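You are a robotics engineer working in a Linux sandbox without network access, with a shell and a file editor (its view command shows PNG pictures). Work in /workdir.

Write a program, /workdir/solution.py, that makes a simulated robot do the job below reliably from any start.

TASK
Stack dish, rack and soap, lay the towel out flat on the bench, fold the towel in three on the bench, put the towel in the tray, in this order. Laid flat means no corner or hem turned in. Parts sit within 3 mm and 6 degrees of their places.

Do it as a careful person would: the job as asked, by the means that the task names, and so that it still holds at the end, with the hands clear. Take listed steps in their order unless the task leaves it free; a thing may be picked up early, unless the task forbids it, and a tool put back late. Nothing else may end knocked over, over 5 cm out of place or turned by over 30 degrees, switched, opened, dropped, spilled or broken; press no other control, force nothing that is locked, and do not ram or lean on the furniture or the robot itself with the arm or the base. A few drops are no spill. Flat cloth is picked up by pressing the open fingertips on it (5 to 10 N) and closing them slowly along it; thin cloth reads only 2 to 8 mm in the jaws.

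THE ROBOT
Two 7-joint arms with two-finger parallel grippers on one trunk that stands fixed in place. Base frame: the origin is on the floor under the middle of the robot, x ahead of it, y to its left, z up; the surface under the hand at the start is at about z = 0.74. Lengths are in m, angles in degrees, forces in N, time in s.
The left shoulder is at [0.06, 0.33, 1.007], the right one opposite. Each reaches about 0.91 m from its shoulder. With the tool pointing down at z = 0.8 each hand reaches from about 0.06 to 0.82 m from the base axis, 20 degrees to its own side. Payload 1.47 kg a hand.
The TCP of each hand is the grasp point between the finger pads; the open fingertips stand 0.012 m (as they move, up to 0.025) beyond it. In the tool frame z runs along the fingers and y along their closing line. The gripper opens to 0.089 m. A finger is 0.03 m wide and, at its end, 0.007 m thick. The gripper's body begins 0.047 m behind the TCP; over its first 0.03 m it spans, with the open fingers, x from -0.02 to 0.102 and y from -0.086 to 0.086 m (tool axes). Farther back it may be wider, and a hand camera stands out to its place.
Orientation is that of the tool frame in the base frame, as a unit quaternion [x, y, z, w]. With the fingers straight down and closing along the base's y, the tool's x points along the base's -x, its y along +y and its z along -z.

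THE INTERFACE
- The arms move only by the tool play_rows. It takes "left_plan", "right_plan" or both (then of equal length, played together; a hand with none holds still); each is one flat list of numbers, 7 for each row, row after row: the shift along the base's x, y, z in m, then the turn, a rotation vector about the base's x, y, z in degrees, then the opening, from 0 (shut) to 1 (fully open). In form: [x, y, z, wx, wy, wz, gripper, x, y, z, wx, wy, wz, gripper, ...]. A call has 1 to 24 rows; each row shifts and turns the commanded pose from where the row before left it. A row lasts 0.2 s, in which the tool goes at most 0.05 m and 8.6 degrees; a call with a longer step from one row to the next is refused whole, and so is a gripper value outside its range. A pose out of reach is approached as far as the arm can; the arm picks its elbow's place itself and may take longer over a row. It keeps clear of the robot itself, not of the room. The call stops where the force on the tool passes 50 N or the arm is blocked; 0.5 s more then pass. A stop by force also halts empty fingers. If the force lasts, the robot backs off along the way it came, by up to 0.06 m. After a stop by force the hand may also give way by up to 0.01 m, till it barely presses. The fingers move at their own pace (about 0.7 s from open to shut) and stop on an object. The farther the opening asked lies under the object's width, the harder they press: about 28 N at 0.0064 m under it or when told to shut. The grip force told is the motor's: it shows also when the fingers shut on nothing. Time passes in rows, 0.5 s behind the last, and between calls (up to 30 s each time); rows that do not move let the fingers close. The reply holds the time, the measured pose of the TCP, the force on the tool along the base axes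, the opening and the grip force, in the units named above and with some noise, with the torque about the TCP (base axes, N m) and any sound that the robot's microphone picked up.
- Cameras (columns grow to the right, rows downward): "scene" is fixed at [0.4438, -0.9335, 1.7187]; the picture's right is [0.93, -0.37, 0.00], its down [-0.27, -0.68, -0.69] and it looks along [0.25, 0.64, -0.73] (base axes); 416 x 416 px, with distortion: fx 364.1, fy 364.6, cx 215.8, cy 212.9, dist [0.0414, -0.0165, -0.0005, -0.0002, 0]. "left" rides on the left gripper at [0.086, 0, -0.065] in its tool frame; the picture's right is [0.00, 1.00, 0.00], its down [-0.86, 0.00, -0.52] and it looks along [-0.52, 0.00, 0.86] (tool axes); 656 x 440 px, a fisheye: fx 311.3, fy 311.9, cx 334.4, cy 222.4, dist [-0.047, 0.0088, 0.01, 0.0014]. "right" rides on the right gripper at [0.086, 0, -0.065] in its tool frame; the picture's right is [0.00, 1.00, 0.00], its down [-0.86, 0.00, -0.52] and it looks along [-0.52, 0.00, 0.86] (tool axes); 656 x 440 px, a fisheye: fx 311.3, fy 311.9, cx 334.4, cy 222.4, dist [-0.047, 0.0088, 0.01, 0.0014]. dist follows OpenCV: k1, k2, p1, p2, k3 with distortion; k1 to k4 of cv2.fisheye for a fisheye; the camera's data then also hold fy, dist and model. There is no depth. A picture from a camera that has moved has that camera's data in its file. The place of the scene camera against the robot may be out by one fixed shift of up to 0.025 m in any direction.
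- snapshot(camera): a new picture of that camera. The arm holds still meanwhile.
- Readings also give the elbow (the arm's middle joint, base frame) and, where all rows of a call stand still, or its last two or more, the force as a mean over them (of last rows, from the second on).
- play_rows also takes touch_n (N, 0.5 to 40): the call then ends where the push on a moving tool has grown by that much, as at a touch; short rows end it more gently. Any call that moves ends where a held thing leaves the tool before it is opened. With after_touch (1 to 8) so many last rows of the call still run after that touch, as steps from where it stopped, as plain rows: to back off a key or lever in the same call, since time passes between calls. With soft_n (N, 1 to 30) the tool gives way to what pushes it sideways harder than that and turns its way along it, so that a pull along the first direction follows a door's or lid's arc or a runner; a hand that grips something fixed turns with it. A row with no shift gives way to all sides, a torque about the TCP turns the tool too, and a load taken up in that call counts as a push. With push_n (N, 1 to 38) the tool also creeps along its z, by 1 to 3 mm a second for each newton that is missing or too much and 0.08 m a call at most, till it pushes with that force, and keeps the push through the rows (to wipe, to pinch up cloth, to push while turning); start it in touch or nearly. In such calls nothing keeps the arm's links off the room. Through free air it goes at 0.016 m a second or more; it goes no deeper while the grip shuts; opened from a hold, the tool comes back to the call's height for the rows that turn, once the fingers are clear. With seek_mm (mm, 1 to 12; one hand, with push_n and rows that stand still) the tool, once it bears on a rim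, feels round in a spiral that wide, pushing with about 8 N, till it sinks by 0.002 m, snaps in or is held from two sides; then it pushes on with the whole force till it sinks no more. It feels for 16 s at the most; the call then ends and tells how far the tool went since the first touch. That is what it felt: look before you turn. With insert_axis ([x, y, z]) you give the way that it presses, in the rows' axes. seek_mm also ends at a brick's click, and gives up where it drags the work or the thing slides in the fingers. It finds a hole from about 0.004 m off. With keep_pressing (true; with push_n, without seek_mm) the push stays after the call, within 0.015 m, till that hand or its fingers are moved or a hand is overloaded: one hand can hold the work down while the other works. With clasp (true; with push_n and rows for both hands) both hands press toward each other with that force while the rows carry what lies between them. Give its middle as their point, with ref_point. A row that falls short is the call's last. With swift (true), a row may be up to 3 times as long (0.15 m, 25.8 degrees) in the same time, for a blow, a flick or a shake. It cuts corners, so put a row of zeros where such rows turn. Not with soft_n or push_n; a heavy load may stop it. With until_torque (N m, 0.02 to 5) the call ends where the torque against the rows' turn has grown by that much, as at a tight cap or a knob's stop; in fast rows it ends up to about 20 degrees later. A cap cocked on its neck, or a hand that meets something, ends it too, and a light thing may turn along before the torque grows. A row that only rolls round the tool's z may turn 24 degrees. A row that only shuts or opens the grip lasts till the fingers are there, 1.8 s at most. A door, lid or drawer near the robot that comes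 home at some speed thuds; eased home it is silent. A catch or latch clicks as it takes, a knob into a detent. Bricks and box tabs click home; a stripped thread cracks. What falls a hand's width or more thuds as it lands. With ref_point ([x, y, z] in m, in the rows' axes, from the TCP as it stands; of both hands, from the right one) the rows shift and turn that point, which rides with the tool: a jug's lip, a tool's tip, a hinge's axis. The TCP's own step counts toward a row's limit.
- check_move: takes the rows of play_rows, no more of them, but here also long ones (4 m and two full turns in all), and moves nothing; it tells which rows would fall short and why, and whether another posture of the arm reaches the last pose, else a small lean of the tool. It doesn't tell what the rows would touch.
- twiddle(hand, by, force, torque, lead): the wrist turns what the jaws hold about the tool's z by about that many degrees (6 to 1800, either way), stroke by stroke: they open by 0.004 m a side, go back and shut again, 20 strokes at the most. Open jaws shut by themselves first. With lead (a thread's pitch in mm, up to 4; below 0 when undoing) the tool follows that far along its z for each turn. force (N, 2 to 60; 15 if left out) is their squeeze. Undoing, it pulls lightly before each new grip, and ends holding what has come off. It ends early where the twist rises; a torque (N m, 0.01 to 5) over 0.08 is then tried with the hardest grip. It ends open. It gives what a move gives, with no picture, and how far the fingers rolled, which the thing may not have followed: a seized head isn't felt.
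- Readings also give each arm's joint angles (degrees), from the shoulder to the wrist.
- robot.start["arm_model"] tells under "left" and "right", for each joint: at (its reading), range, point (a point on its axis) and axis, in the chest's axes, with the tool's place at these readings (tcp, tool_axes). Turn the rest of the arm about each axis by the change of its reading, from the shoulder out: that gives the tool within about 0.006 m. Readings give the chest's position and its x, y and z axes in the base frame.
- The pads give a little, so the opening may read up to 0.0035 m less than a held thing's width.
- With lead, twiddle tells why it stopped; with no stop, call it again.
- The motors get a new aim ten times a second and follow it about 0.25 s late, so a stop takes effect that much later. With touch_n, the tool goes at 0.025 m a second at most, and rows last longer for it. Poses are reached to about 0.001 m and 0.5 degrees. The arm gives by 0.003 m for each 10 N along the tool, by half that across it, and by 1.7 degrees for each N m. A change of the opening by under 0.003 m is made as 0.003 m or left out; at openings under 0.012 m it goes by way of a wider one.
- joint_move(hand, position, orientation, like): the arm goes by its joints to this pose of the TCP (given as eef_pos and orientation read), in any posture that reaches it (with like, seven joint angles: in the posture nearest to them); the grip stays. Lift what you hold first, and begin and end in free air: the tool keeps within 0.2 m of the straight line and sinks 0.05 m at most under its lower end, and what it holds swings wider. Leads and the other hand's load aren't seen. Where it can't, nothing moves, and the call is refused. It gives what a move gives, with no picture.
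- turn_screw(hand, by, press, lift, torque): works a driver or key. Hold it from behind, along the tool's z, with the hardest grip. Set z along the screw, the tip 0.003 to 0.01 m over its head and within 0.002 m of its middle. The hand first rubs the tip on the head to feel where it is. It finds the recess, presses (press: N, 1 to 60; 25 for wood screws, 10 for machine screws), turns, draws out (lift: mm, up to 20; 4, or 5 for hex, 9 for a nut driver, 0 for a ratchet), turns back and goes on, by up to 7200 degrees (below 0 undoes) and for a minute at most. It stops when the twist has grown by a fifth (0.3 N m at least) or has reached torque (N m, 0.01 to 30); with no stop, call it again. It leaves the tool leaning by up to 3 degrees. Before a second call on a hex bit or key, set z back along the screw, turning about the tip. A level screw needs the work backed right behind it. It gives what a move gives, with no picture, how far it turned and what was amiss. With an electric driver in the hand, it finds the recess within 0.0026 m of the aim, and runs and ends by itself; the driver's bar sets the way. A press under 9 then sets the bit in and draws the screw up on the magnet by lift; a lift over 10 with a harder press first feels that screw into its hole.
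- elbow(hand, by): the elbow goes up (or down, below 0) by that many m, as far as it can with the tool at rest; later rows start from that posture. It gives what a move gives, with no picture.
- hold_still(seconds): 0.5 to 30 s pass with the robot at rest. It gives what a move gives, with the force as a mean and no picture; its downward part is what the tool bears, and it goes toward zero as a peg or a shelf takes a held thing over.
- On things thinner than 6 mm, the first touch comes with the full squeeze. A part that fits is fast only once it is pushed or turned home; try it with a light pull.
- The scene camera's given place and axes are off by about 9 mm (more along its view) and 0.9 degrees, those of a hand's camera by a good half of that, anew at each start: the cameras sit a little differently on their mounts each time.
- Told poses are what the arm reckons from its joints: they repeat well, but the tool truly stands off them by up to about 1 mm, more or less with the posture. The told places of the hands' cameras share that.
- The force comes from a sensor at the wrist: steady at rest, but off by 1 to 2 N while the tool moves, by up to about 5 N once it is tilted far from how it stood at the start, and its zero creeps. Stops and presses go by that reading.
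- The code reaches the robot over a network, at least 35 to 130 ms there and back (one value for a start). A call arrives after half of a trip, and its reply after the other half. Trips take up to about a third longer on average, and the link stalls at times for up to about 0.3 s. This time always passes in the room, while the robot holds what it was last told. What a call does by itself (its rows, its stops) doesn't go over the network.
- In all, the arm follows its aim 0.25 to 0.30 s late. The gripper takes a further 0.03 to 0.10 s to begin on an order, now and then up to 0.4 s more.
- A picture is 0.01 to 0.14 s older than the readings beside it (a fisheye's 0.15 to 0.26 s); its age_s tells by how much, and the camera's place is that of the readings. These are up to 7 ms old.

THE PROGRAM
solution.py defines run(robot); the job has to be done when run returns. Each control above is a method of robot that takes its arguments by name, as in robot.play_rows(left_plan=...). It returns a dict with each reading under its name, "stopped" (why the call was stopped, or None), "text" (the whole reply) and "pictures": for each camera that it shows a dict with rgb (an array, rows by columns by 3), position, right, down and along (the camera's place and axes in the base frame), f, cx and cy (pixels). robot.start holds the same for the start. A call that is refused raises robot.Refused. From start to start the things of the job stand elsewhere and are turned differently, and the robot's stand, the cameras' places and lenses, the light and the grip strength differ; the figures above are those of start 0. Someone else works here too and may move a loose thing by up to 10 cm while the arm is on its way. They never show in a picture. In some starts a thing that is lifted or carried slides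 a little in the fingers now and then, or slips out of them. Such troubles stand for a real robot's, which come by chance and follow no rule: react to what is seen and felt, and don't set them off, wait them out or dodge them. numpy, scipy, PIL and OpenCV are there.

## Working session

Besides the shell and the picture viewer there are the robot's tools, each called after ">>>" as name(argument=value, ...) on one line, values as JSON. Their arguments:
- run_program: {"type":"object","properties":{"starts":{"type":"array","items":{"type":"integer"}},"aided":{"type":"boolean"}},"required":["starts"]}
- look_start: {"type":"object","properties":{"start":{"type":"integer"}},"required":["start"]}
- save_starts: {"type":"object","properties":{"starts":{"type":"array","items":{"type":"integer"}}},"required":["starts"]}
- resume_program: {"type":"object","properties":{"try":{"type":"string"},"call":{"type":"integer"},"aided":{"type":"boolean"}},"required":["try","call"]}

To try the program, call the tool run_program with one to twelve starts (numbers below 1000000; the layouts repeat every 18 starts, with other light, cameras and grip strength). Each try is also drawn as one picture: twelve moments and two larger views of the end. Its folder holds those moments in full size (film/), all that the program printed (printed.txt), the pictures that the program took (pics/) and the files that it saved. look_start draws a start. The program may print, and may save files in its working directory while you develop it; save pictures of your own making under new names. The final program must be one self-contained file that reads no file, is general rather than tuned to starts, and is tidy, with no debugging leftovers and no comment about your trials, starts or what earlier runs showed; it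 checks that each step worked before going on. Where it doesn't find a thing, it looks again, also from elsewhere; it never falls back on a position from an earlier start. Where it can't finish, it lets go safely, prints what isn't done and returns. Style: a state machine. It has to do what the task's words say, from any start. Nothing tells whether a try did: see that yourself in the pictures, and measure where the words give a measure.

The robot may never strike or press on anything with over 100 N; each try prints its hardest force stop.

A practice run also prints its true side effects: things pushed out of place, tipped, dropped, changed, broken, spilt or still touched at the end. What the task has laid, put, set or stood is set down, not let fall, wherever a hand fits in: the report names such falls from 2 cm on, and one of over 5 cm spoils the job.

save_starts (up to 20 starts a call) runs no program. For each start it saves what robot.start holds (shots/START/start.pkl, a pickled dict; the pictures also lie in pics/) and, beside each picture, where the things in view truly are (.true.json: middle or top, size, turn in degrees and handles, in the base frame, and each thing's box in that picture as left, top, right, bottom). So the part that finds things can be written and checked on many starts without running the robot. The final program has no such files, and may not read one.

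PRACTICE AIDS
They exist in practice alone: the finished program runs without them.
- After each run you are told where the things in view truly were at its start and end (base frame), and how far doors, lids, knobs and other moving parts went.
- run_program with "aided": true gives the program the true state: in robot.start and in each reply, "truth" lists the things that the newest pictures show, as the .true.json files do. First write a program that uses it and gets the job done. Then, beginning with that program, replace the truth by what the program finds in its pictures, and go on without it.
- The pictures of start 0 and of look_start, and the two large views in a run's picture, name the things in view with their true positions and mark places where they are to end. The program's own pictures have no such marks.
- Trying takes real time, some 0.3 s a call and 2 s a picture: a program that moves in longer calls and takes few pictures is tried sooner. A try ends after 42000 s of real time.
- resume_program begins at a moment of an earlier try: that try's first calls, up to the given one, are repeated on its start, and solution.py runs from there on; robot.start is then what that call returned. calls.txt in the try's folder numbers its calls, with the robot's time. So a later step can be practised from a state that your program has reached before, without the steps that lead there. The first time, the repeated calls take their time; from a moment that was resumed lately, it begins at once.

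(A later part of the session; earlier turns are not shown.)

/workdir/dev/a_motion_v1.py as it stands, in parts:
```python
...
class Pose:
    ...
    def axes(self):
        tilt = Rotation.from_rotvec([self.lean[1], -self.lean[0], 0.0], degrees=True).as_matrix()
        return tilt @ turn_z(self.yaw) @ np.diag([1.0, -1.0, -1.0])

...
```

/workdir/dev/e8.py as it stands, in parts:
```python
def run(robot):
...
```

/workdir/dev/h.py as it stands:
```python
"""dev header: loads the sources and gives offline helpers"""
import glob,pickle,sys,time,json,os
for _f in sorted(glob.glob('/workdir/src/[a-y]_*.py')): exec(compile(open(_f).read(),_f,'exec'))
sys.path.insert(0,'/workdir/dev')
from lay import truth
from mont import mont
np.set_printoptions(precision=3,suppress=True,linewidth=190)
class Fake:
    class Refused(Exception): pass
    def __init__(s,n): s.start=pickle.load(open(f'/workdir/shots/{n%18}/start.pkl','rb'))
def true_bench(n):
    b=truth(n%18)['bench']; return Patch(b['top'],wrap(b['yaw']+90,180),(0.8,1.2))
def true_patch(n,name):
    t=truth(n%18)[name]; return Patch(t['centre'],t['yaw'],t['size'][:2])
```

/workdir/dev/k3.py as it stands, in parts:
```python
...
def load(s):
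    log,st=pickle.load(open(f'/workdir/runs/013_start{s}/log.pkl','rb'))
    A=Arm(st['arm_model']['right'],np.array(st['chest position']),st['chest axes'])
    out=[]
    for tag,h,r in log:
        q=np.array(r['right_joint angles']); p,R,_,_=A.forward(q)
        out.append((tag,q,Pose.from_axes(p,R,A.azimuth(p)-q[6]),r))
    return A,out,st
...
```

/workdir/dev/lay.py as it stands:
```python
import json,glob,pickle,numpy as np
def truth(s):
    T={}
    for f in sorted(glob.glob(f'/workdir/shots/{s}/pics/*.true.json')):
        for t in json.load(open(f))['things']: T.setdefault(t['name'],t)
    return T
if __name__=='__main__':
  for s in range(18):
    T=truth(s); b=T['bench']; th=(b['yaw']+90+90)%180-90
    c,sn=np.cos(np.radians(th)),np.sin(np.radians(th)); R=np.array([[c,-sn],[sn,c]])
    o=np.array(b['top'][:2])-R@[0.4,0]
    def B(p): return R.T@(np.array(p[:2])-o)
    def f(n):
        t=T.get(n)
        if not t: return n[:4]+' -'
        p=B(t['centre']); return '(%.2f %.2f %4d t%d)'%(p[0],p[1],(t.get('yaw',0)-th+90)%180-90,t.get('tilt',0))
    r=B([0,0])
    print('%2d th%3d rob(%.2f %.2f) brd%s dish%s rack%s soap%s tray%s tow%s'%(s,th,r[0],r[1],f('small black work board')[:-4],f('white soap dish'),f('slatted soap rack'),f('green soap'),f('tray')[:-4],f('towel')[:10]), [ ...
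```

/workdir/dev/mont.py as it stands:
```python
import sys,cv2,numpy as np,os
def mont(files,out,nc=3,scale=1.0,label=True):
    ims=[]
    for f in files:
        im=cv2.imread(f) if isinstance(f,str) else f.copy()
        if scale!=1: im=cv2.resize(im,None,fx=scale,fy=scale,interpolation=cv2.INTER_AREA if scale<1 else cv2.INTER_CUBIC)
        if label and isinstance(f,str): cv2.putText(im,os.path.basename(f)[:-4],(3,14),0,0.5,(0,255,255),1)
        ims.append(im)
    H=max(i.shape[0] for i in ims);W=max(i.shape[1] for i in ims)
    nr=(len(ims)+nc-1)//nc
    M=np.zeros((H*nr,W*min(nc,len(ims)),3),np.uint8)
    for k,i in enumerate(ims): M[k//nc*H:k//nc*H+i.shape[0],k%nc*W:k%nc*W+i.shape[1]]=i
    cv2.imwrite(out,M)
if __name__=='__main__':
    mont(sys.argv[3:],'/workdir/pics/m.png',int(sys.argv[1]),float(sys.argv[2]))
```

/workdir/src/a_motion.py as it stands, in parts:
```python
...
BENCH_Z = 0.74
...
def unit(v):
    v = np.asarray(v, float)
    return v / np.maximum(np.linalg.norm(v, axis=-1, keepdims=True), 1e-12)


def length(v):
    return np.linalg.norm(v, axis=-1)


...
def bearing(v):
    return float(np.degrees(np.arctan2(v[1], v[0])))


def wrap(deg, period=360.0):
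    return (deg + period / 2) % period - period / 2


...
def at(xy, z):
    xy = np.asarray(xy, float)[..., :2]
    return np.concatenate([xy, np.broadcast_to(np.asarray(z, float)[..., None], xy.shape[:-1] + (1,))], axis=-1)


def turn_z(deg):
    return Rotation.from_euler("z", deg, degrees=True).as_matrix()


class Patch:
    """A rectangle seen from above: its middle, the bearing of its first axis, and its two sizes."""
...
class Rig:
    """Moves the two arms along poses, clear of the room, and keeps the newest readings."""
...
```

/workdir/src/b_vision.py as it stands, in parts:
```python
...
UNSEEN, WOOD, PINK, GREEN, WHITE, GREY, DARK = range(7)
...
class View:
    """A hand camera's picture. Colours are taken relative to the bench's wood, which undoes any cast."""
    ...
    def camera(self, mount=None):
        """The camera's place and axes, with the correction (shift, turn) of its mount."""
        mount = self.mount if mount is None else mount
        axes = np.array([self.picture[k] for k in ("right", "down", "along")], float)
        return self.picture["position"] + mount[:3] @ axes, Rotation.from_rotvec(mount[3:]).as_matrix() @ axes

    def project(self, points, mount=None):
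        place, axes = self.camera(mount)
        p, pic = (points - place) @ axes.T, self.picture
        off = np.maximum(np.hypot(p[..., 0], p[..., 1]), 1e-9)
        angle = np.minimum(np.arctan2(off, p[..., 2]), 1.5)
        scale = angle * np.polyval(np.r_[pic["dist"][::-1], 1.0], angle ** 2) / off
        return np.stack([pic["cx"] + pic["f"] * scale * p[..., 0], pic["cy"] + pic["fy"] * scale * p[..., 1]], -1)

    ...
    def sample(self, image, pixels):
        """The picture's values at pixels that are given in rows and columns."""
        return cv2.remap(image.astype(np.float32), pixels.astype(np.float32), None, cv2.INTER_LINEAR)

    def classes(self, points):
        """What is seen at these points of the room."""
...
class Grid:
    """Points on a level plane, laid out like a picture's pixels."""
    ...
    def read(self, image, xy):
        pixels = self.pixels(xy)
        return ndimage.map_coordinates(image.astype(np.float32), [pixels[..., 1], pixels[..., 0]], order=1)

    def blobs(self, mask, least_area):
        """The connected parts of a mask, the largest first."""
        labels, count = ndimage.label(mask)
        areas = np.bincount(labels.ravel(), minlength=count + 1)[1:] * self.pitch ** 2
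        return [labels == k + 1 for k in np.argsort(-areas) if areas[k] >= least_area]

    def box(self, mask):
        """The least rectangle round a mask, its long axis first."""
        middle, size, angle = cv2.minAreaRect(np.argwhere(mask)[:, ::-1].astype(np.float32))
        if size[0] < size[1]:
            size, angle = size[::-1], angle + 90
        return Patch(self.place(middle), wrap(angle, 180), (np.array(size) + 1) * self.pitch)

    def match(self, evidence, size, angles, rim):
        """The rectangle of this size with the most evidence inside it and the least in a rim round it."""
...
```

View /workdir/pics/m.png

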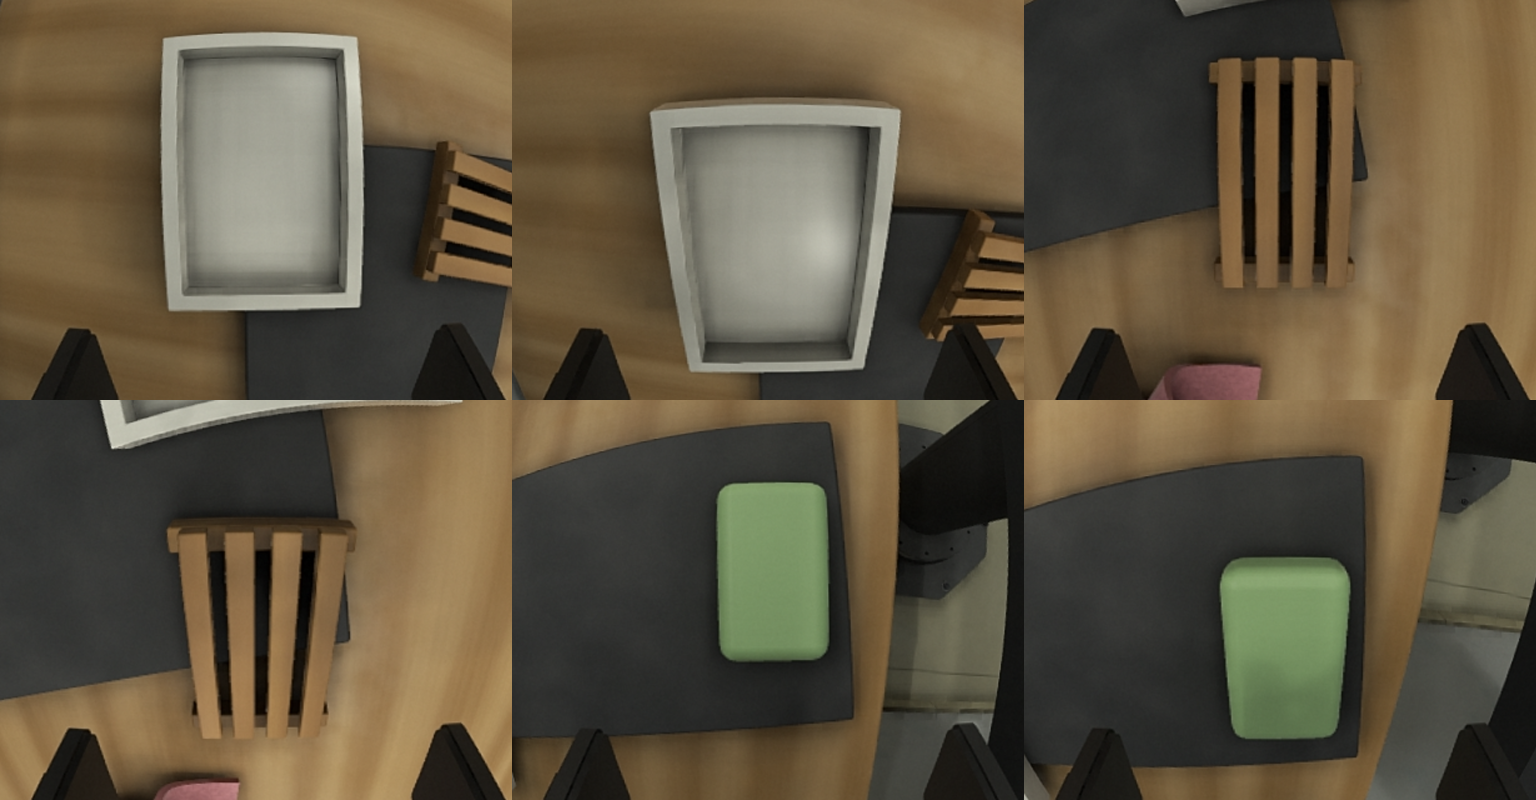

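```bash
cd /workdir && cat > src/c_parts.py <<'EOF'


# ---------------------------------------------------------------- dish, rack, soap, board

SIZES = {"dish": (0.120, 0.084, 0.020), "rack": (0.104, 0.068, 0.018), "soap": (0.076, 0.046, 0.024)}
BOARD_SIZE, BOARD_Z = (0.28, 0.15), BENCH_Z + 0.013
DISH_WALL, DISH_FLOOR = 0.006, 0.004
SLAT_WIDTH, SLAT_PITCH, SLAT_HEIGHT, RAIL_FROM = 0.010, 0.017, 0.006, 0.042
SLATS = np.array([-1.5, -0.5, 0.5, 1.5]) * SLAT_PITCH
SOAP_ROUNDING = 0.006
CHANNELS = {"dish": (0.0, 0.3, 0.7), "rack": (1.0, 0.0, -0.3), "soap": (-1.2, 1.8, -0.3)}


def edge_marks(kind):
    """Points on a part's upper edges, each with the level direction in which the picture gets darker."""
    x, y, z = np.array(SIZES[kind]) / 2
    marks = []

    def rectangle(x, y, z, outward, spare, count):
        for side in (1, -1):
            marks.extend((s, side * y, z, 0, side * outward, 0) for s in np.linspace(spare - x, x - spare, count))
            marks.extend((side * x, s, z, side * outward, 0, 0) for s in np.linspace(spare - y, y - spare, count))

    if kind == "dish":
        rectangle(x, y, z, 1, 0.005, 12)
        rectangle(x - DISH_WALL, y - DISH_WALL, z, -1, 0.005, 10)
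    elif kind == "soap":
        rectangle(x - SOAP_ROUNDING, y - SOAP_ROUNDING, z - SOAP_ROUNDING, 1, 0.002, 12)
    else:
        for slat, side in itertools.product(SLATS, (1, -1)):
            marks.extend((s, slat + side * SLAT_WIDTH / 2, z, 0, side, 0) for s in np.linspace(-0.038, 0.038, 7))
            marks.extend((side * x, slat + s, z, side, 0, 0) for s in (-0.002, 0.0, 0.002))
        for gap, side in itertools.product((-SLAT_PITCH, 0.0, SLAT_PITCH), (1, -1)):
            marks.extend((side * RAIL_FROM, gap + s, z - SLAT_HEIGHT, -side, 0, 0) for s in (-0.001, 0.001))
    return np.array(marks, float).reshape(-1, 2, 3).transpose(1, 0, 2)


class Part:
    """The pose of the dish, the rack or the soap: its middle, and its axes (long, short, up) as columns."""

    MARKS = {kind: edge_marks(kind) for kind in SIZES}

    def __init__(self, kind, p, axes):
        self.kind, self.p, self.axes = kind, np.array(p, float), np.array(axes, float)
        self.size = np.array(SIZES[kind])
        self.yaw = bearing(self.axes[:, 0])
        self.tilt = np.degrees(np.arccos(min(1.0, self.axes[2, 2])))
        self.patch = Patch(self.p, self.yaw, self.size[:2])
        self.support = 0.0

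    def place(self, local):
        return self.p + np.asarray(local) @ self.axes.T

    def nudged(self, change):
        return Part(self.kind, self.p + change[:3], Rotation.from_rotvec(change[3:]).as_matrix() @ self.axes)

    def edges(self, eye):
        """The edge points as seen from the eye, with their darker sides and the edges' directions."""
        local, outward = self.MARKS[self.kind]
        points, outward = self.place(local), outward @ self.axes.T
        along = np.cross(self.axes[:, 2], outward)
        if self.kind == "soap":
            side_shows = ((eye - points) * outward).sum(-1) > SOAP_ROUNDING
            points = points - side_shows[:, None] * 2 * local[:, 2:] * self.axes[:, 2]
            outward = unit(np.cross(points - eye, along))
            points = points + SOAP_ROUNDING * outward
        return points, outward, along

    def covers(self, eye, points):
        """Whether this part lies in the way from the eye to the points."""
        start, ends = (eye - self.p) @ self.axes, (points - self.p) @ self.axes
        hidden = np.zeros(len(points), bool)
        for height in self.size[2] * np.array([0.5, 0.0]):
            share = (start[2] - height) / (start[2] - ends[:, 2])
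            crossing = start[:2] + share[:, None] * (ends[:, :2] - start[:2])
            hidden |= (share < 0.995) & (np.abs(crossing) < self.size[:2] / 2 + 0.001).all(-1)
        return hidden


def match_edges(view, part, others, reach):
    """For the part's edge points in sight: where the picture has the edge, and the direction across it."""
    eye = view.camera()[0]
    points, outward, along = part.edges(eye)
    pixels = view.project(points)
    tangent = unit(view.project(points + 0.001 * along) - pixels)
    normal = tangent[:, ::-1] * [1, -1]
    normal *= np.sign(((view.project(points + 0.001 * outward) - pixels) * normal).sum(-1))[:, None]
    offsets = np.arange(-reach - 1.5, reach + 1.6, 0.5)
    lines = pixels[:, None] + offsets[:, None] * normal[:, None]
    channel = view.rgb @ np.float32(CHANNELS[part.kind])
    profile = np.mean([view.sample(channel, lines + s * tangent[:, None]) for s in (-1.0, 0.0, 1.0)], axis=0)
    slope = -ndimage.gaussian_filter1d(profile, 1.5, axis=1, order=1, mode="nearest") * 2
    peaks = (slope[:, 1:-1] >= slope[:, :-2]) & (slope[:, 1:-1] > slope[:, 2:])
    best = 1 + np.argmax(peaks * slope[:, 1:-1] * np.exp(-0.5 * (offsets[1:-1] / reach) ** 2), axis=1)
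    before, top, after = (slope[np.arange(len(best)), best + k] for k in (-1, 0, 1))
    shift = offsets[best] + 0.25 * (before - after) / np.minimum(before - 2 * top + after, -1e-6)
    in_sight = view.sample(view.seen, lines).min(1) > 0.99
    for other in others:
        if other.kind != part.kind and other.p[2] > part.p[2] + 0.002:
            in_sight &= ~other.covers(eye, points)
    found = in_sight & (top > 3.0) & (np.abs(shift) <= reach + 1)
    return in_sight, found, pixels + shift[:, None] * normal, normal


def fit_parts(views, parts, reaches=(7, 5, 3, 2), calibrate=False):
    """Moves the parts, and if asked the camera on its mount, till their edges lie on those in the pictures."""
    mount = views[0].mount
    for reach in reaches:
        matches = [[match_edges(v, part, parts, reach) for v in views] for part in parts]

        def misses(change):
            trial = mount + change[-6:] * calibrate
            rest = [change[-6:] if not calibrate else 0.5 * trial / np.repeat([0.004, 0.008], 3)]
            for k, part in enumerate(parts):
                own = change[6 * k:6 * k + 6]
                moved = part.nudged(own)
                rest.append(own / np.repeat([0.01, 0.15], 3))
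                for view, (_, found, pixels, normal) in zip(views, matches[k]):
                    seen_at = view.project(moved.edges(view.camera(trial)[0])[0], trial)
                    rest.append(((seen_at - pixels) * normal).sum(-1)[found])
            return np.concatenate(rest)

        change = optimize.least_squares(misses, np.zeros(6 * len(parts) + 6), loss="cauchy", f_scale=0.25 * reach,
                                        x_scale=0.001, max_nfev=8).x
        parts = [part.nudged(change[6 * k:6 * k + 6]) for k, part in enumerate(parts)]
        mount += change[-6:] * calibrate
    for part in parts:
        hits = sight = 0
        for view in views:
            in_sight, found, pixels, _ = match_edges(view, part, parts, 2)
            hits += (found & (length(view.project(part.edges(view.camera()[0])[0]) - pixels) < 1.0)).sum()
            sight += in_sight.sum()
        part.support = hits / max(sight, 0.3 * len(views) * len(Part.MARKS[part.kind][0]))
    return parts


def guess_part(view, kind, bench, around, half, z):
    """Rough poses of a part, from its colour or its stripes on the level z."""
    grid = Grid(around, half, z, 0.002)
    found = view.classes(grid.points)
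    found[bench.gap(grid.points) > -0.005] = UNSEEN
    colour = view.sample(view.colour, view.project(grid.points))
    size = np.array(SIZES[kind])
    if kind == "rack":
        patches = [match_slats(grid, np.where(found == UNSEEN, 0.0, np.minimum(colour[..., 2] + colour[..., 0], 0.0)))]
    else:
        mask = found == GREEN if kind == "soap" else np.isin(found, (WHITE, GREY)) & (colour[..., 2] > -0.1)
        mask = ndimage.binary_opening(ndimage.binary_fill_holes(ndimage.binary_closing(mask, iterations=2)), iterations=2)
        patches = [grid.box(blob) for blob in grid.blobs(mask, 0.3 * size[0] * size[1])]
        patches = [p for p in patches if (np.abs(p.size / size[:2] - 1) < 0.45).all()]
    return [Part(kind, at(p.middle, z - size[2] * (0.0 if kind == "soap" else 0.5)), turn_z(p.angle)) for p in patches]


def match_slats(grid, brightness):
    """The place where four bright slats have three dark gaps between them."""
    offsets = np.stack(np.meshgrid(*[np.arange(-32, 33) * grid.pitch] * 2), -1)
    best = (-np.inf, None)
    for angle in np.arange(-90.0, 90.0, 3.0):
        u, v = np.moveaxis(np.abs(Patch((0, 0), angle, (0, 0)).local(offsets)), -1, 0)
        inside = (v < SLATS[-1] + SLAT_WIDTH / 2) & (u < SIZES["rack"][0] / 2)
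        gaps = inside & (np.abs(wrap(v, SLAT_PITCH)) < (SLAT_PITCH - SLAT_WIDTH) / 2) & (u < RAIL_FROM)
        slats = inside & (np.abs(wrap(v, SLAT_PITCH)) > (SLAT_PITCH - SLAT_WIDTH) / 2)
        score = cv2.filter2D(brightness.astype(np.float32), -1, slats / slats.sum() - gaps / gaps.sum())
        _, top, _, where = cv2.minMaxLoc(score)
        if top > best[0]:
            best = (top, Patch(grid.place(where), angle, SIZES["rack"][:2]))
    return best[1]


def find_part(view, kind, bench, around, half, others=(), z=BOARD_Z + 0.015):
    """The part's pose from one picture, or None."""
    best = None
    for guess in guess_part(view, kind, bench, around, half, z):
        part = fit_parts([view], [guess, *others][:1], (9, 6, 4, 3, 2))[0]
        if part.support > (best.support if best else 0.55):
            best = part
    return best


def find_board(views, bench):
    grid = Grid(bench.place([-0.15, 0.0]), 0.65, BOARD_Z, 0.004)
    evidence = 0.0
    for view in views:
        found = view.classes(grid.points)
        evidence = evidence + ((found == DARK) + 0.2 * (found == GREY) - 0.3 * (found == WOOD))
    evidence = evidence * (bench.gap(grid.points) < -0.005) / len(views)
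    rough, _ = grid.match(evidence, BOARD_SIZE, np.arange(-90.0, 90.0, 5.0), 0.02)
    board, score = grid.match(evidence, BOARD_SIZE, rough.angle + np.arange(-4.0, 4.1, 1.0), 0.02)
    return board if score > 0.008 else None
EOF
cat >> dev/h.py <<'EOF'
def load_run(run):
    """-> rig, list of (entry, picture)"""
    n=int(run.split('start')[1]); log=pickle.load(open(f'/workdir/runs/{run}/log.pkl','rb'))
    files=[f for f in sorted(glob.glob(f'/workdir/runs/{run}/pics/*.png')) if not os.path.basename(f).startswith('000') and 'scene' not in f]
    g=Rig(Fake(n)); g.bench=true_bench(n)
    for e,f in zip(log,files[-len(log):]): e['picture']['rgb']=cv2.imread(f)[...,::-1].copy(); e['file']=f
    return g,log
def view_of(g,e,mount):
    g.now=e['now']; return View(g,e['hand'],e['picture'],mount)
NAMES={'dish':'white soap dish','rack':'slatted soap rack','soap':'green soap','board':'small black work board'}
def tr(e,kind):
    return next((t for t in e['truth'] or [] if t['name']==NAMES.get(kind,kind)),None)
def err(part,t):
    if part is None: return 'NONE'
    if t is None: return 'no truth s%.2f'%part.support
    d=(part.p-t['centre'])*1000
    return '(%.1f %.1f %.1f y%.1f t%.0f/%d s%.2f)'%(*d,wrap(part.yaw-t['yaw'],180),part.tilt,t['tilt'],part.support)
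def draw(view,parts,scale=2,pad=25):
    im=cv2.resize(view.rgb[...,::-1].astype(np.uint8),None,fx=scale,fy=scale,interpolation=cv2.INTER_CUBIC); al=[]
    for p in parts:
        if p is None: continue
        px=(view.project(p.edges(view.camera()[0])[0])+0.5)*scale-0.5; al.append(px)
        for u in px: cv2.circle(im,tuple((u*4).astype(int)),4,(0,0,255),-1,cv2.LINE_AA,2)
    if al:
        al=np.vstack(al); lo=np.maximum(al.min(0)-pad,0).astype(int); hi=(al.max(0)+pad).astype(int); im=im[lo[1]:hi[1],lo[0]:hi[0]]
    return im
EOF
cat > dev/v2.py <<'EOF'
exec(open('/workdir/dev/h.py').read())
M={}
for s in (0,2,4,5,6,7,9,11,12,15,17):
    g,log=load_run(f'014_start{s}'); mount=np.zeros(6); t=time.time()
    E=[e for e in log if e['tag'].startswith('cal')]; V=[view_of(g,e,mount) for e in E]
    b=find_board(V[:1],g.bench); tb=true_patch(s,NAMES['board'])
    parts=[find_part(V[0],k,g.bench,b.middle,0.25) for k in SIZES]
    print(s,'board',(b.middle-tb.middle)*1000,wrap(b.angle-tb.angle+90,180),*[err(p,tr(E[0],k)) for k,p in zip(SIZES,parts)],'%.1f'%(time.time()-t))
    parts=[p for p in parts if p]
    parts=fit_parts(V,parts,(10,7,5,3,2,2),True); M[s]=mount
    print('   BA',mount[:3]*1000,np.degrees(mount[3:]),*[err(p,tr(E[0],p.kind)) for p in parts],'%.1f'%(time.time()-t))
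pickle.dump(M,open('dev/mounts14.pkl','wb'))
EOF
python3 dev/v2.py
```

```text
0 board [4.365 4.463] -1.0 (2.7 2.7 3.8 y-0.2 t9/10 s0.93) (4.5 3.6 2.7 y-0.5 t15/0 s0.80) (2.1 4.0 1.7 y-0.7 t6/0 s1.00) 0.8
   BA [2.565 6.075 5.051] [-0.477  0.522  0.691] (-0.1 0.7 -1.1 y0.6 t10/10 s0.87) (1.5 0.1 -2.9 y0.1 t12/0 s0.60) (-0.4 -0.5 -1.9 y-0.0 t4/0 s0.99) 2.5
2 board [ 2.278 -0.187] -1.0 (0.7 -7.0 20.6 y1.9 t11/18 s0.81) (-8.4 -3.2 0.5 y-1.5 t6/8 s0.76) (4.9 0.8 7.0 y-0.0 t8/0 s0.90) 0.9
   BA [-5.983 -0.8    9.276] [ 0.11  -0.143 -0.035] (-0.8 -5.5 -0.6 y1.9 t7/18 s0.61) (-15.4 -4.1 -3.0 y-0.8 t7/8 s0.67) (-0.5 -0.7 -2.1 y-0.3 t2/0 s0.97) 2.5
4 board [ 4.091 11.235] 1.0 (6.2 9.1 9.4 y0.9 t1/0 s0.89) (7.4 9.1 2.6 y-1.0 t8/8 s0.96) (5.5 8.5 7.5 y0.3 t7/0 s1.00) 0.8
   BA [-2.857  6.094  9.014] [ 0.444 -0.437  0.133] (1.0 0.8 1.0 y1.0 t0/0 s0.97) (1.4 0.7 -0.2 y0.0 t10/8 s0.92) (0.0 -1.2 -0.3 y0.7 t4/0 s1.00) 2.3
5 board [-1.977  0.618] 0.0 (-6.7 -1.9 -10.5 y0.1 t4/9 s0.75) (-6.6 0.3 -23.4 y-0.4 t2/8 s0.92) (-5.2 2.4 -7.8 y-0.2 t6/0 s1.00) 0.8
   BA [-0.041  2.463 -8.17 ] [-0.089 -0.864  0.75 ] (-3.0 -2.0 -2.3 y1.1 t5/9 s0.69) (-0.4 -1.1 -9.6 y0.8 t6/8 s0.76) (-1.0 -0.5 -1.3 y0.9 t3/0 s1.00) 2.4
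6 board [-0.977  2.618] 1.0 (0.4 1.8 0.1 y-0.3 t0/0 s1.00) (0.1 4.5 -11.1 y1.3 t11/8 s0.96) (-0.7 4.3 -1.0 y0.5 t2/0 s1.00) 0.7
   BA [0.374 3.567 3.113] [-0.259 -0.555  1.265] (2.7 1.5 -0.6 y1.1 t0/0 s0.97) (0.3 0.4 -9.7 y2.1 t4/8 s0.79) (-0.9 -1.5 -1.3 y1.9 t2/0 s1.00) 2.2
7 board [1.206 1.85 ] 1.0 (-0.5 5.3 -1.9 y0.5 t1/0 s0.98) (-0.7 2.0 -2.0 y0.0 t7/8 s0.85) (-0.9 1.3 -6.9 y1.2 t1/0 s0.96) 0.8
   BA [-2.677 -3.348 -3.612] [ 1.021 -0.521 -0.823] (0.9 0.9 -0.3 y-0.1 t0/0 s0.84) (0.1 0.4 -1.5 y-1.1 t8/8 s0.84) (-0.1 -0.1 -1.4 y0.3 t1/0 s0.98) 2.1
9 board [-1.635  1.537] -1.0 (1.0 3.7 -2.9 y0.6 t0/0 s0.98) (1.0 4.1 -13.7 y-0.0 t3/8 s0.86) (0.3 2.7 -3.3 y-1.1 t9/0 s0.98) 0.8
   BA [-2.134  5.597 -3.726] [-0.097 -0.368  0.061] (-0.2 -0.0 2.6 y0.6 t1/0 s0.87) (0.2 -0.1 -7.3 y-0.2 t4/8 s0.75) (-0.3 -1.3 1.3 y-0.4 t2/0 s0.98) 2.4
11 board [-1.794  1.15 ] -1.0 (-5.5 3.9 -12.1 y0.5 t1/0 s0.95) (-3.5 1.6 -11.9 y0.4 t12/0 s0.76) (-6.6 2.4 -9.0 y0.8 t2/0 s1.00) 0.8
   BA [-1.08   0.087 -7.437] [ 0.342 -1.02  -0.054] (-0.5 2.0 -2.9 y0.7 t1/0 s0.95) (1.2 -0.6 -5.1 y0.6 t12/0 s0.69) (-1.5 -0.2 -2.8 y0.9 t2/0 s1.00) 2.3
12 board [-0.178  6.679] 0.0 (-2.5 8.3 4.2 y0.0 t14/13 s0.88) (-2.9 6.9 0.5 y0.5 t14/0 s0.77) (-1.6 6.7 5.2 y-0.3 t8/0 s1.00) 0.8
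   BA [0.085 5.211 4.369] [-0.01  -0.546 -0.087] (-0.5 1.6 0.7 y0.1 t14/13 s0.88) (0.2 0.9 -4.8 y0.5 t6/0 s0.67) (-0.1 -0.2 0.3 y-0.1 t5/0 s0.99) 2.4
15 board [-1.153 -2.535] 0.0 (-1.2 -1.6 -1.6 y0.7 t1/0 s1.00) (-2.4 -2.4 -9.6 y0.5 t6/8 s0.91) (-3.0 -3.5 -2.5 y-2.1 t9/0 s0.96) 0.8
   BA [ 0.254 -4.476 -1.75 ] [ 0.244 -0.138  0.036] (1.3 1.2 0.0 y0.5 t1/0 s0.97) (0.3 0.2 -4.9 y0.8 t7/8 s0.79) (-0.3 -0.7 -0.9 y0.6 t3/0 s0.97) 2.4
17 board [ 0.847 -0.465] 0.0 (0.8 -0.1 2.1 y-0.4 t0/0 s0.97) (0.5 1.1 -8.6 y-0.8 t7/8 s0.97) (0.2 -2.3 -2.0 y0.4 t14/14 s1.00) 0.8
   BA [-2.14  -2.232  2.381] [ 0.289 -0.238  0.016] (0.3 -0.0 -0.2 y-0.2 t1/0 s0.93) (-0.5 0.4 -9.2 y-1.0 t5/8 s0.75) (-0.0 -2.0 -2.4 y0.2 t14/14 s1.00) 2.2
```

```bash
cd /workdir && cat > dev/v3.py <<'EOF'
exec(open('/workdir/dev/h.py').read())
M=pickle.load(open('dev/mounts14.pkl','rb')); ims=[]
for s in (0,11,9):
    g,log=load_run(f'014_start{s}')
    for e in log:
        if e['tag'][:4]=='rack':
            v=view_of(g,e,M[s]); t=tr(e,'rack'); p=find_part(v,'rack',g.bench,t['centre'],0.12); print(s,e['tag'],err(p,t))
            ims.append(draw(v,[p],2.2))
mont(ims,'pics/m.png',4)
EOF
python3 dev/v3.py
```

```text
0 rack0 (-0.1 -0.6 -1.7 y0.2 t3/0 s0.55)
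0 rack1 (1.1 -4.0 -8.6 y0.6 t5/0 s0.71)
11 rack0 NONE
11 rack1 (0.2 -5.1 -9.9 y0.7 t5/0 s0.68)
9 rack0 (-0.3 -1.8 -0.5 y0.6 t0/8 s0.65)
9 rack1 (-0.0 -2.5 -4.1 y-0.0 t15/8 s0.71)
```

View /workdir/pics/m.png

```text
read_image /workdir/pics/m.png failed: ret.returncode=1, ret.stderr=b'convert: the picture is 5772x1936 pixels; each side may be at most 4096\n'
```

```bash
cd /workdir && cat > dev/v3.py <<'EOF'
exec(open('/workdir/dev/h.py').read())
M=pickle.load(open('dev/mounts14.pkl','rb')); ims=[]
for s in (0,11):
    g,log=load_run(f'014_start{s}')
    for e in log:
        if e['tag'][:4]=='rack':
            v=view_of(g,e,M[s]); t=tr(e,'rack'); p=Part('rack',t['centre'],turn_z(t['yaw']))
            # ortho at the slats' top, in the rack's frame
            u=np.arange(-60,60.01,0.2)/1000; w=np.arange(-40,40.01,0.2)/1000
            P=p.place(at(np.stack(np.meshgrid(u,w),-1),0.009)); im=v.sample(v.rgb,v.project(P))[...,::-1]
            im=np.clip(im*1.5,0,255).astype(np.uint8).copy()
            for k in range(0,601,50): cv2.line(im,(k,0),(k,6),(0,255,255))
            for k in range(0,401,50): cv2.line(im,(0,k),(6,k),(0,255,255))
            ims.append(im)
            pr=im[:,200:400,2].mean(1); d=np.gradient(ndimage.gaussian_filter1d(pr,2)); k=[i for i in range(1,len(d)-1) if abs(d[i])>3 and abs(d[i])>=abs(d[i-1]) and abs(d[i])>abs(d[i+1])]
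            print(s,e['tag'],w[k]*1000, (v.camera()[0]-p.p)@p.axes)
mont(ims,'pics/m.png',2)
EOF
python3 dev/v3.py
```

```text
0 rack0 [-28.8 -18.4 -13.   -2.4   2.8  13.2  18.6  28.8] [0.007 0.002 0.175]
0 rack1 [-28.  -18.  -12.4  -2.    3.4  13.6  19.2  29.2] [-0.079  0.002  0.142]
11 rack0 [-29.  -18.8 -13.4  -3.2   2.2  12.4  17.8  28.2] [-0.002 -0.002  0.186]
11 rack1 [-28.2 -18.  -12.6  -2.4   3.   13.2  19.   28.8] [-0.091 -0.001  0.15 ]
```

View /workdir/pics/m.png

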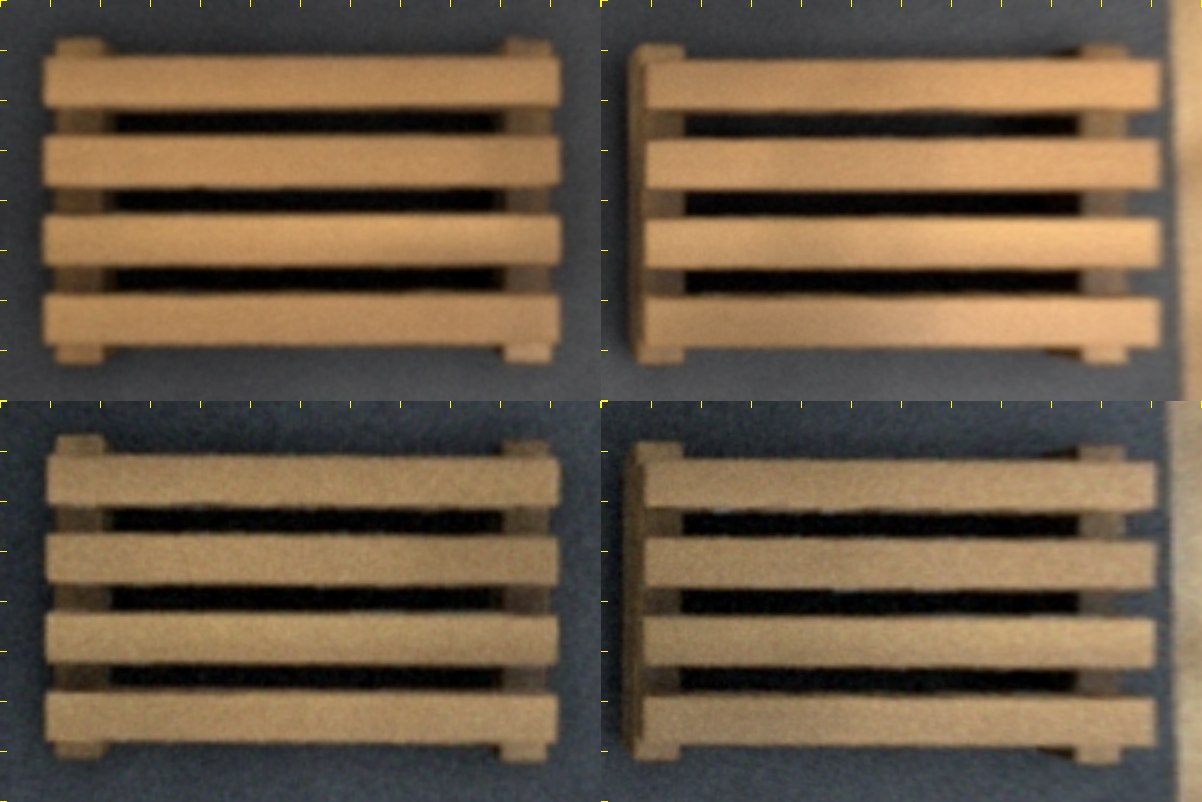

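```bash
cd /workdir && sed -i 's/0.010, 0.017, 0.006, 0.042/0.010, 0.016, 0.006, 0.042/' src/c_parts.py && cat > dev/v2.py <<'EOF'
exec(open('/workdir/dev/h.py').read())
M={}
for s in (0,2,4,5,6,7,9,11,12,15,17):
    g,log=load_run(f'014_start{s}'); mount=np.zeros(6); t=time.time()
    E=[e for e in log if e['tag'].startswith('cal')]; V=[view_of(g,e,mount) for e in E]
    b=find_board(V[:1],g.bench); tb=true_patch(s,NAMES['board'])
    parts=[find_part(V[0],k,g.bench,b.middle,0.25) for k in SIZES]
    parts=[p for p in parts if p]
    parts=fit_parts(V,parts,(10,7,5,3,2,2),True); M[s]=mount
    print(s,'BA',(mount[:3]*1000).round(1),np.degrees(mount[3:]).round(2),*[err(p,tr(E[0],p.kind)) for p in parts])
    out=[]
    for e in log:
        k={'dish':'dish','rack':'rack','gree':'soap'}.get(e['tag'][:4])
        if k and e['tag'][-1]==sys.argv[1]:
            v=view_of(g,e,mount); t=tr(e,k); out.append(err(find_part(v,k,g.bench,t['centre'],0.14),t))
    print('      close',*out)
pickle.dump(M,open('dev/mounts14.pkl','wb'))
EOF
python3 dev/v2.py 0
```

```text
0 BA [2.5 5.8 5.7] [-0.45  0.55  0.56] (-0.1 0.5 -1.9 y0.4 t10/10 s0.87) (0.3 0.1 -1.8 y-0.1 t0/0 s0.97) (-0.5 -0.2 -2.4 y-0.2 t4/0 s0.99)
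      close (0.2 -0.2 -0.9 y0.3 t10/10 s0.58) (0.0 -0.2 -1.9 y-0.2 t0/0 s0.95) (-0.0 0.1 -2.6 y-0.1 t1/0 s1.00)
2 BA [-5.6 -0.9  9.3] [ 0.13 -0.05 -0.05] (-0.8 -5.5 -0.8 y1.9 t7/18 s0.61) (-0.4 -0.1 -0.7 y0.0 t8/8 s0.91) (-0.6 -0.7 -2.3 y-0.4 t2/0 s0.97)
      close (-0.4 -1.0 -0.6 y0.2 t17/18 s0.58) (-0.7 -0.0 -1.1 y-0.0 t8/8 s0.97) (0.1 -0.4 -1.3 y0.1 t1/0 s1.00)
4 BA [-2.8  5.9  9. ] [ 0.5  -0.38  0.01] (1.0 0.5 1.0 y0.8 t0/0 s0.97) (1.1 0.5 1.6 y0.4 t9/8 s0.95) (-0.1 -1.0 -0.3 y0.6 t4/0 s1.00)
      close (0.7 -0.9 0.9 y0.9 t0/0 s0.78) (0.5 -1.4 0.6 y0.1 t8/8 s0.99) (-0.3 0.4 0.3 y0.7 t1/0 s1.00)
5 BA [ 0.   2.5 -7.6] [-0.11 -0.78  0.42] (-2.6 -2.5 -3.5 y0.7 t5/9 s0.68) (-0.3 0.6 -1.5 y-0.2 t8/8 s0.99) (-1.1 0.1 -1.5 y0.5 t4/0 s1.00)
      close (-0.9 -0.2 -0.9 y-0.0 t10/9 s0.64) (-0.7 0.4 -1.6 y-0.2 t9/8 s1.00) (-1.1 -0.2 -1.3 y0.5 t1/0 s1.00)
6 BA [0.4 3.  4.3] [-0.21 -0.57  1.34] (2.7 1.8 -1.7 y1.2 t0/0 s0.98) (0.3 -1.6 -1.8 y1.7 t4/8 s0.89) (-0.9 -1.5 -2.1 y2.0 t3/0 s1.00)
      close (0.1 -1.5 -1.4 y1.1 t0/0 s0.72) (1.1 -0.4 -2.0 y1.5 t7/8 s1.00)
7 BA [-3.  -3.4 -3.3] [ 1.01 -0.54 -0.94] (1.0 0.7 -0.6 y-0.2 t0/0 s0.85) (-0.1 0.7 -1.0 y-0.4 t8/8 s0.85) (-0.2 0.2 -1.6 y0.3 t1/0 s0.98)
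      close (0.8 0.6 -0.5 y-0.2 t0/0 s0.65) (-0.1 0.2 -0.4 y-0.2 t8/8 s0.90)
9 BA [-2.   5.5 -3.9] [-0.07 -0.28 -0.23] (-0.1 -0.7 2.5 y0.3 t1/0 s0.85) (0.4 -1.3 2.7 y0.0 t8/8 s0.96) (-0.7 -1.1 1.6 y-0.7 t3/0 s0.98)
      close (-0.1 -0.7 3.0 y0.4 t0/0 s0.64) (-0.0 -1.0 2.3 y0.0 t8/8 s0.99) (-0.9 0.4 2.7 y-0.3 t1/0 s1.00)
11 BA [-1.   0.  -7.2] [ 0.34 -0.99 -0.16] (-0.6 1.7 -3.1 y0.6 t1/0 s0.96) (0.1 -0.2 -2.6 y0.2 t0/0 s0.95) (-1.4 -0.0 -2.9 y0.8 t2/0 s1.00)
      close (-0.6 0.0 -3.0 y0.4 t0/0 s0.66) (-0.4 -0.5 -2.9 y0.2 t0/0 s0.96)
12 BA [0.3 5.  5.3] [-0.02 -0.49 -0.15] (-0.6 1.5 -0.2 y0.0 t14/13 s0.89) (0.3 0.1 -0.6 y0.4 t0/0 s0.97) (-0.2 0.0 -0.5 y-0.2 t5/0 s0.99)
      close (-10.2 7.6 -1.1 y0.2 t0/0 s0.74) (1.0 -0.4 -1.3 y0.3 t0/0 s0.93) (-0.1 0.1 -0.4 y-0.2 t2/0 s1.00)
15 BA [ 0.1 -4.5 -0.2] [ 0.2  -0.11 -0.15] (0.8 0.9 -1.4 y0.3 t1/0 s0.98) (0.1 1.0 -1.0 y-0.2 t8/8 s0.99) (-0.3 -0.1 -1.9 y0.4 t3/0 s0.98)
      close (0.1 0.5 -0.9 y0.5 t0/0 s0.59) (0.3 0.4 -0.8 y-0.2 t9/8 s0.97) (0.6 -0.4 -1.2 y-0.0 t1/0 s1.00)
17 BA [-2.2 -2.8  3.2] [ 0.38 -0.19 -0.23] (0.3 -0.5 -1.0 y-0.5 t1/0 s0.89) (0.3 -1.4 -1.2 y-0.4 t5/8 s0.88) (-0.6 -1.5 -2.9 y-0.1 t14/14 s1.00)
      close (0.4 -0.3 -1.1 y-0.4 t0/0 s0.75) (0.2 0.3 -1.2 y-0.0 t8/8 s0.96) (-0.2 -0.3 -0.7 y0.2 t14/14 s1.00)
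```

```bash
cd /workdir && cat > dev/v3.py <<'EOF'
exec(open('/workdir/dev/h.py').read())
M=pickle.load(open('dev/mounts14.pkl','rb')); ims=[]
for s in (4,17):
    g,log=load_run(f'014_start{s}')
    for e in log:
        if e['tag'][:4]=='dish':
            v=view_of(g,e,M[s]); t=tr(e,'dish'); p=Part('dish',t['centre'],turn_z(t['yaw']))
            u=np.arange(-70,70.01,0.25)/1000; w=np.arange(-50,50.01,0.25)/1000
            P=p.place(at(np.stack(np.meshgrid(u,w),-1),0.010)); im=v.sample(v.rgb,v.project(P))[...,::-1]
            im=np.clip(im*1.1,0,255).astype(np.uint8).copy(); ims.append(im)
            for pr,a in ((im[:,240:320,0].mean(1),w),(im[160:240,:,0].mean(0),u)):
                d=np.gradient(ndimage.gaussian_filter1d(pr,1.5)); k=[i for i in range(1,len(d)-1) if abs(d[i])>1.5 and abs(d[i])>=abs(d[i-1]) and abs(d[i])>abs(d[i+1])]
                print(s,e['tag'],a[k]*1000,d[k].round(), (v.camera()[0]-p.p)@p.axes)
mont(ims,'pics/m.png',2)
EOF
python3 dev/v3.py
```

```text
4 dish0 [-41.25 -34.5  -31.75 -27.5   29.25  32.25  33.5   36.75  43.5 ] [ 23.  -7.  -3.   2.  -4.  -4.   8.  15. -26.] [ 0.008 -0.003  0.17 ]
4 dish0 [-61.25 -54.5  -51.75 -50.25 -48.5  -45.5   40.5   43.    45.    50.    53.    60.  ] [ 20. -13.  -2.  -2.   3.   3.  -2.  -3.  -2.   2.  15. -27.] [ 0.008 -0.003  0.17 ]
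4 dish1 [-40.75 -34.25 -31.    29.75  32.25  33.5   37.25  43.75] [ 19.  -5.  -3.  -3.  -9.   5.  15. -26.] [-0.077 -0.002  0.138]
4 dish1 [-63.   -60.75 -53.75 -50.75  40.25  53.25  60.  ] [ 10.  16. -12.   2.  -6.  14. -18.] [-0.077 -0.002  0.138]
17 dish0 [-41.25 -34.5  -29.25  28.75  31.75  33.    35.75  42.25] [ 20.  -8.   2.  -5.  -7.   4.  18. -20.] [-0.003 -0.     0.174]
17 dish0 [-59.5  -52.75 -44.75  43.75  47.    49.75  53.25  60.  ] [ 19.  -7.   2.  -3.  -2.   2.  14. -19.] [-0.003 -0.     0.174]
17 dish1 [-41.   -34.25 -31.25  28.    31.    32.5   36.    42.5 ] [ 24.  -8.  -2.  -3.  -3.   3.  14. -16.] [-0.087 -0.003  0.139]
17 dish1 [-62.75 -59.   -52.5   35.75  39.25  53.75  61.  ] [ 13.  13. -11.  -3.  -6.  14. -14.] [-0.087 -0.003  0.139]
```

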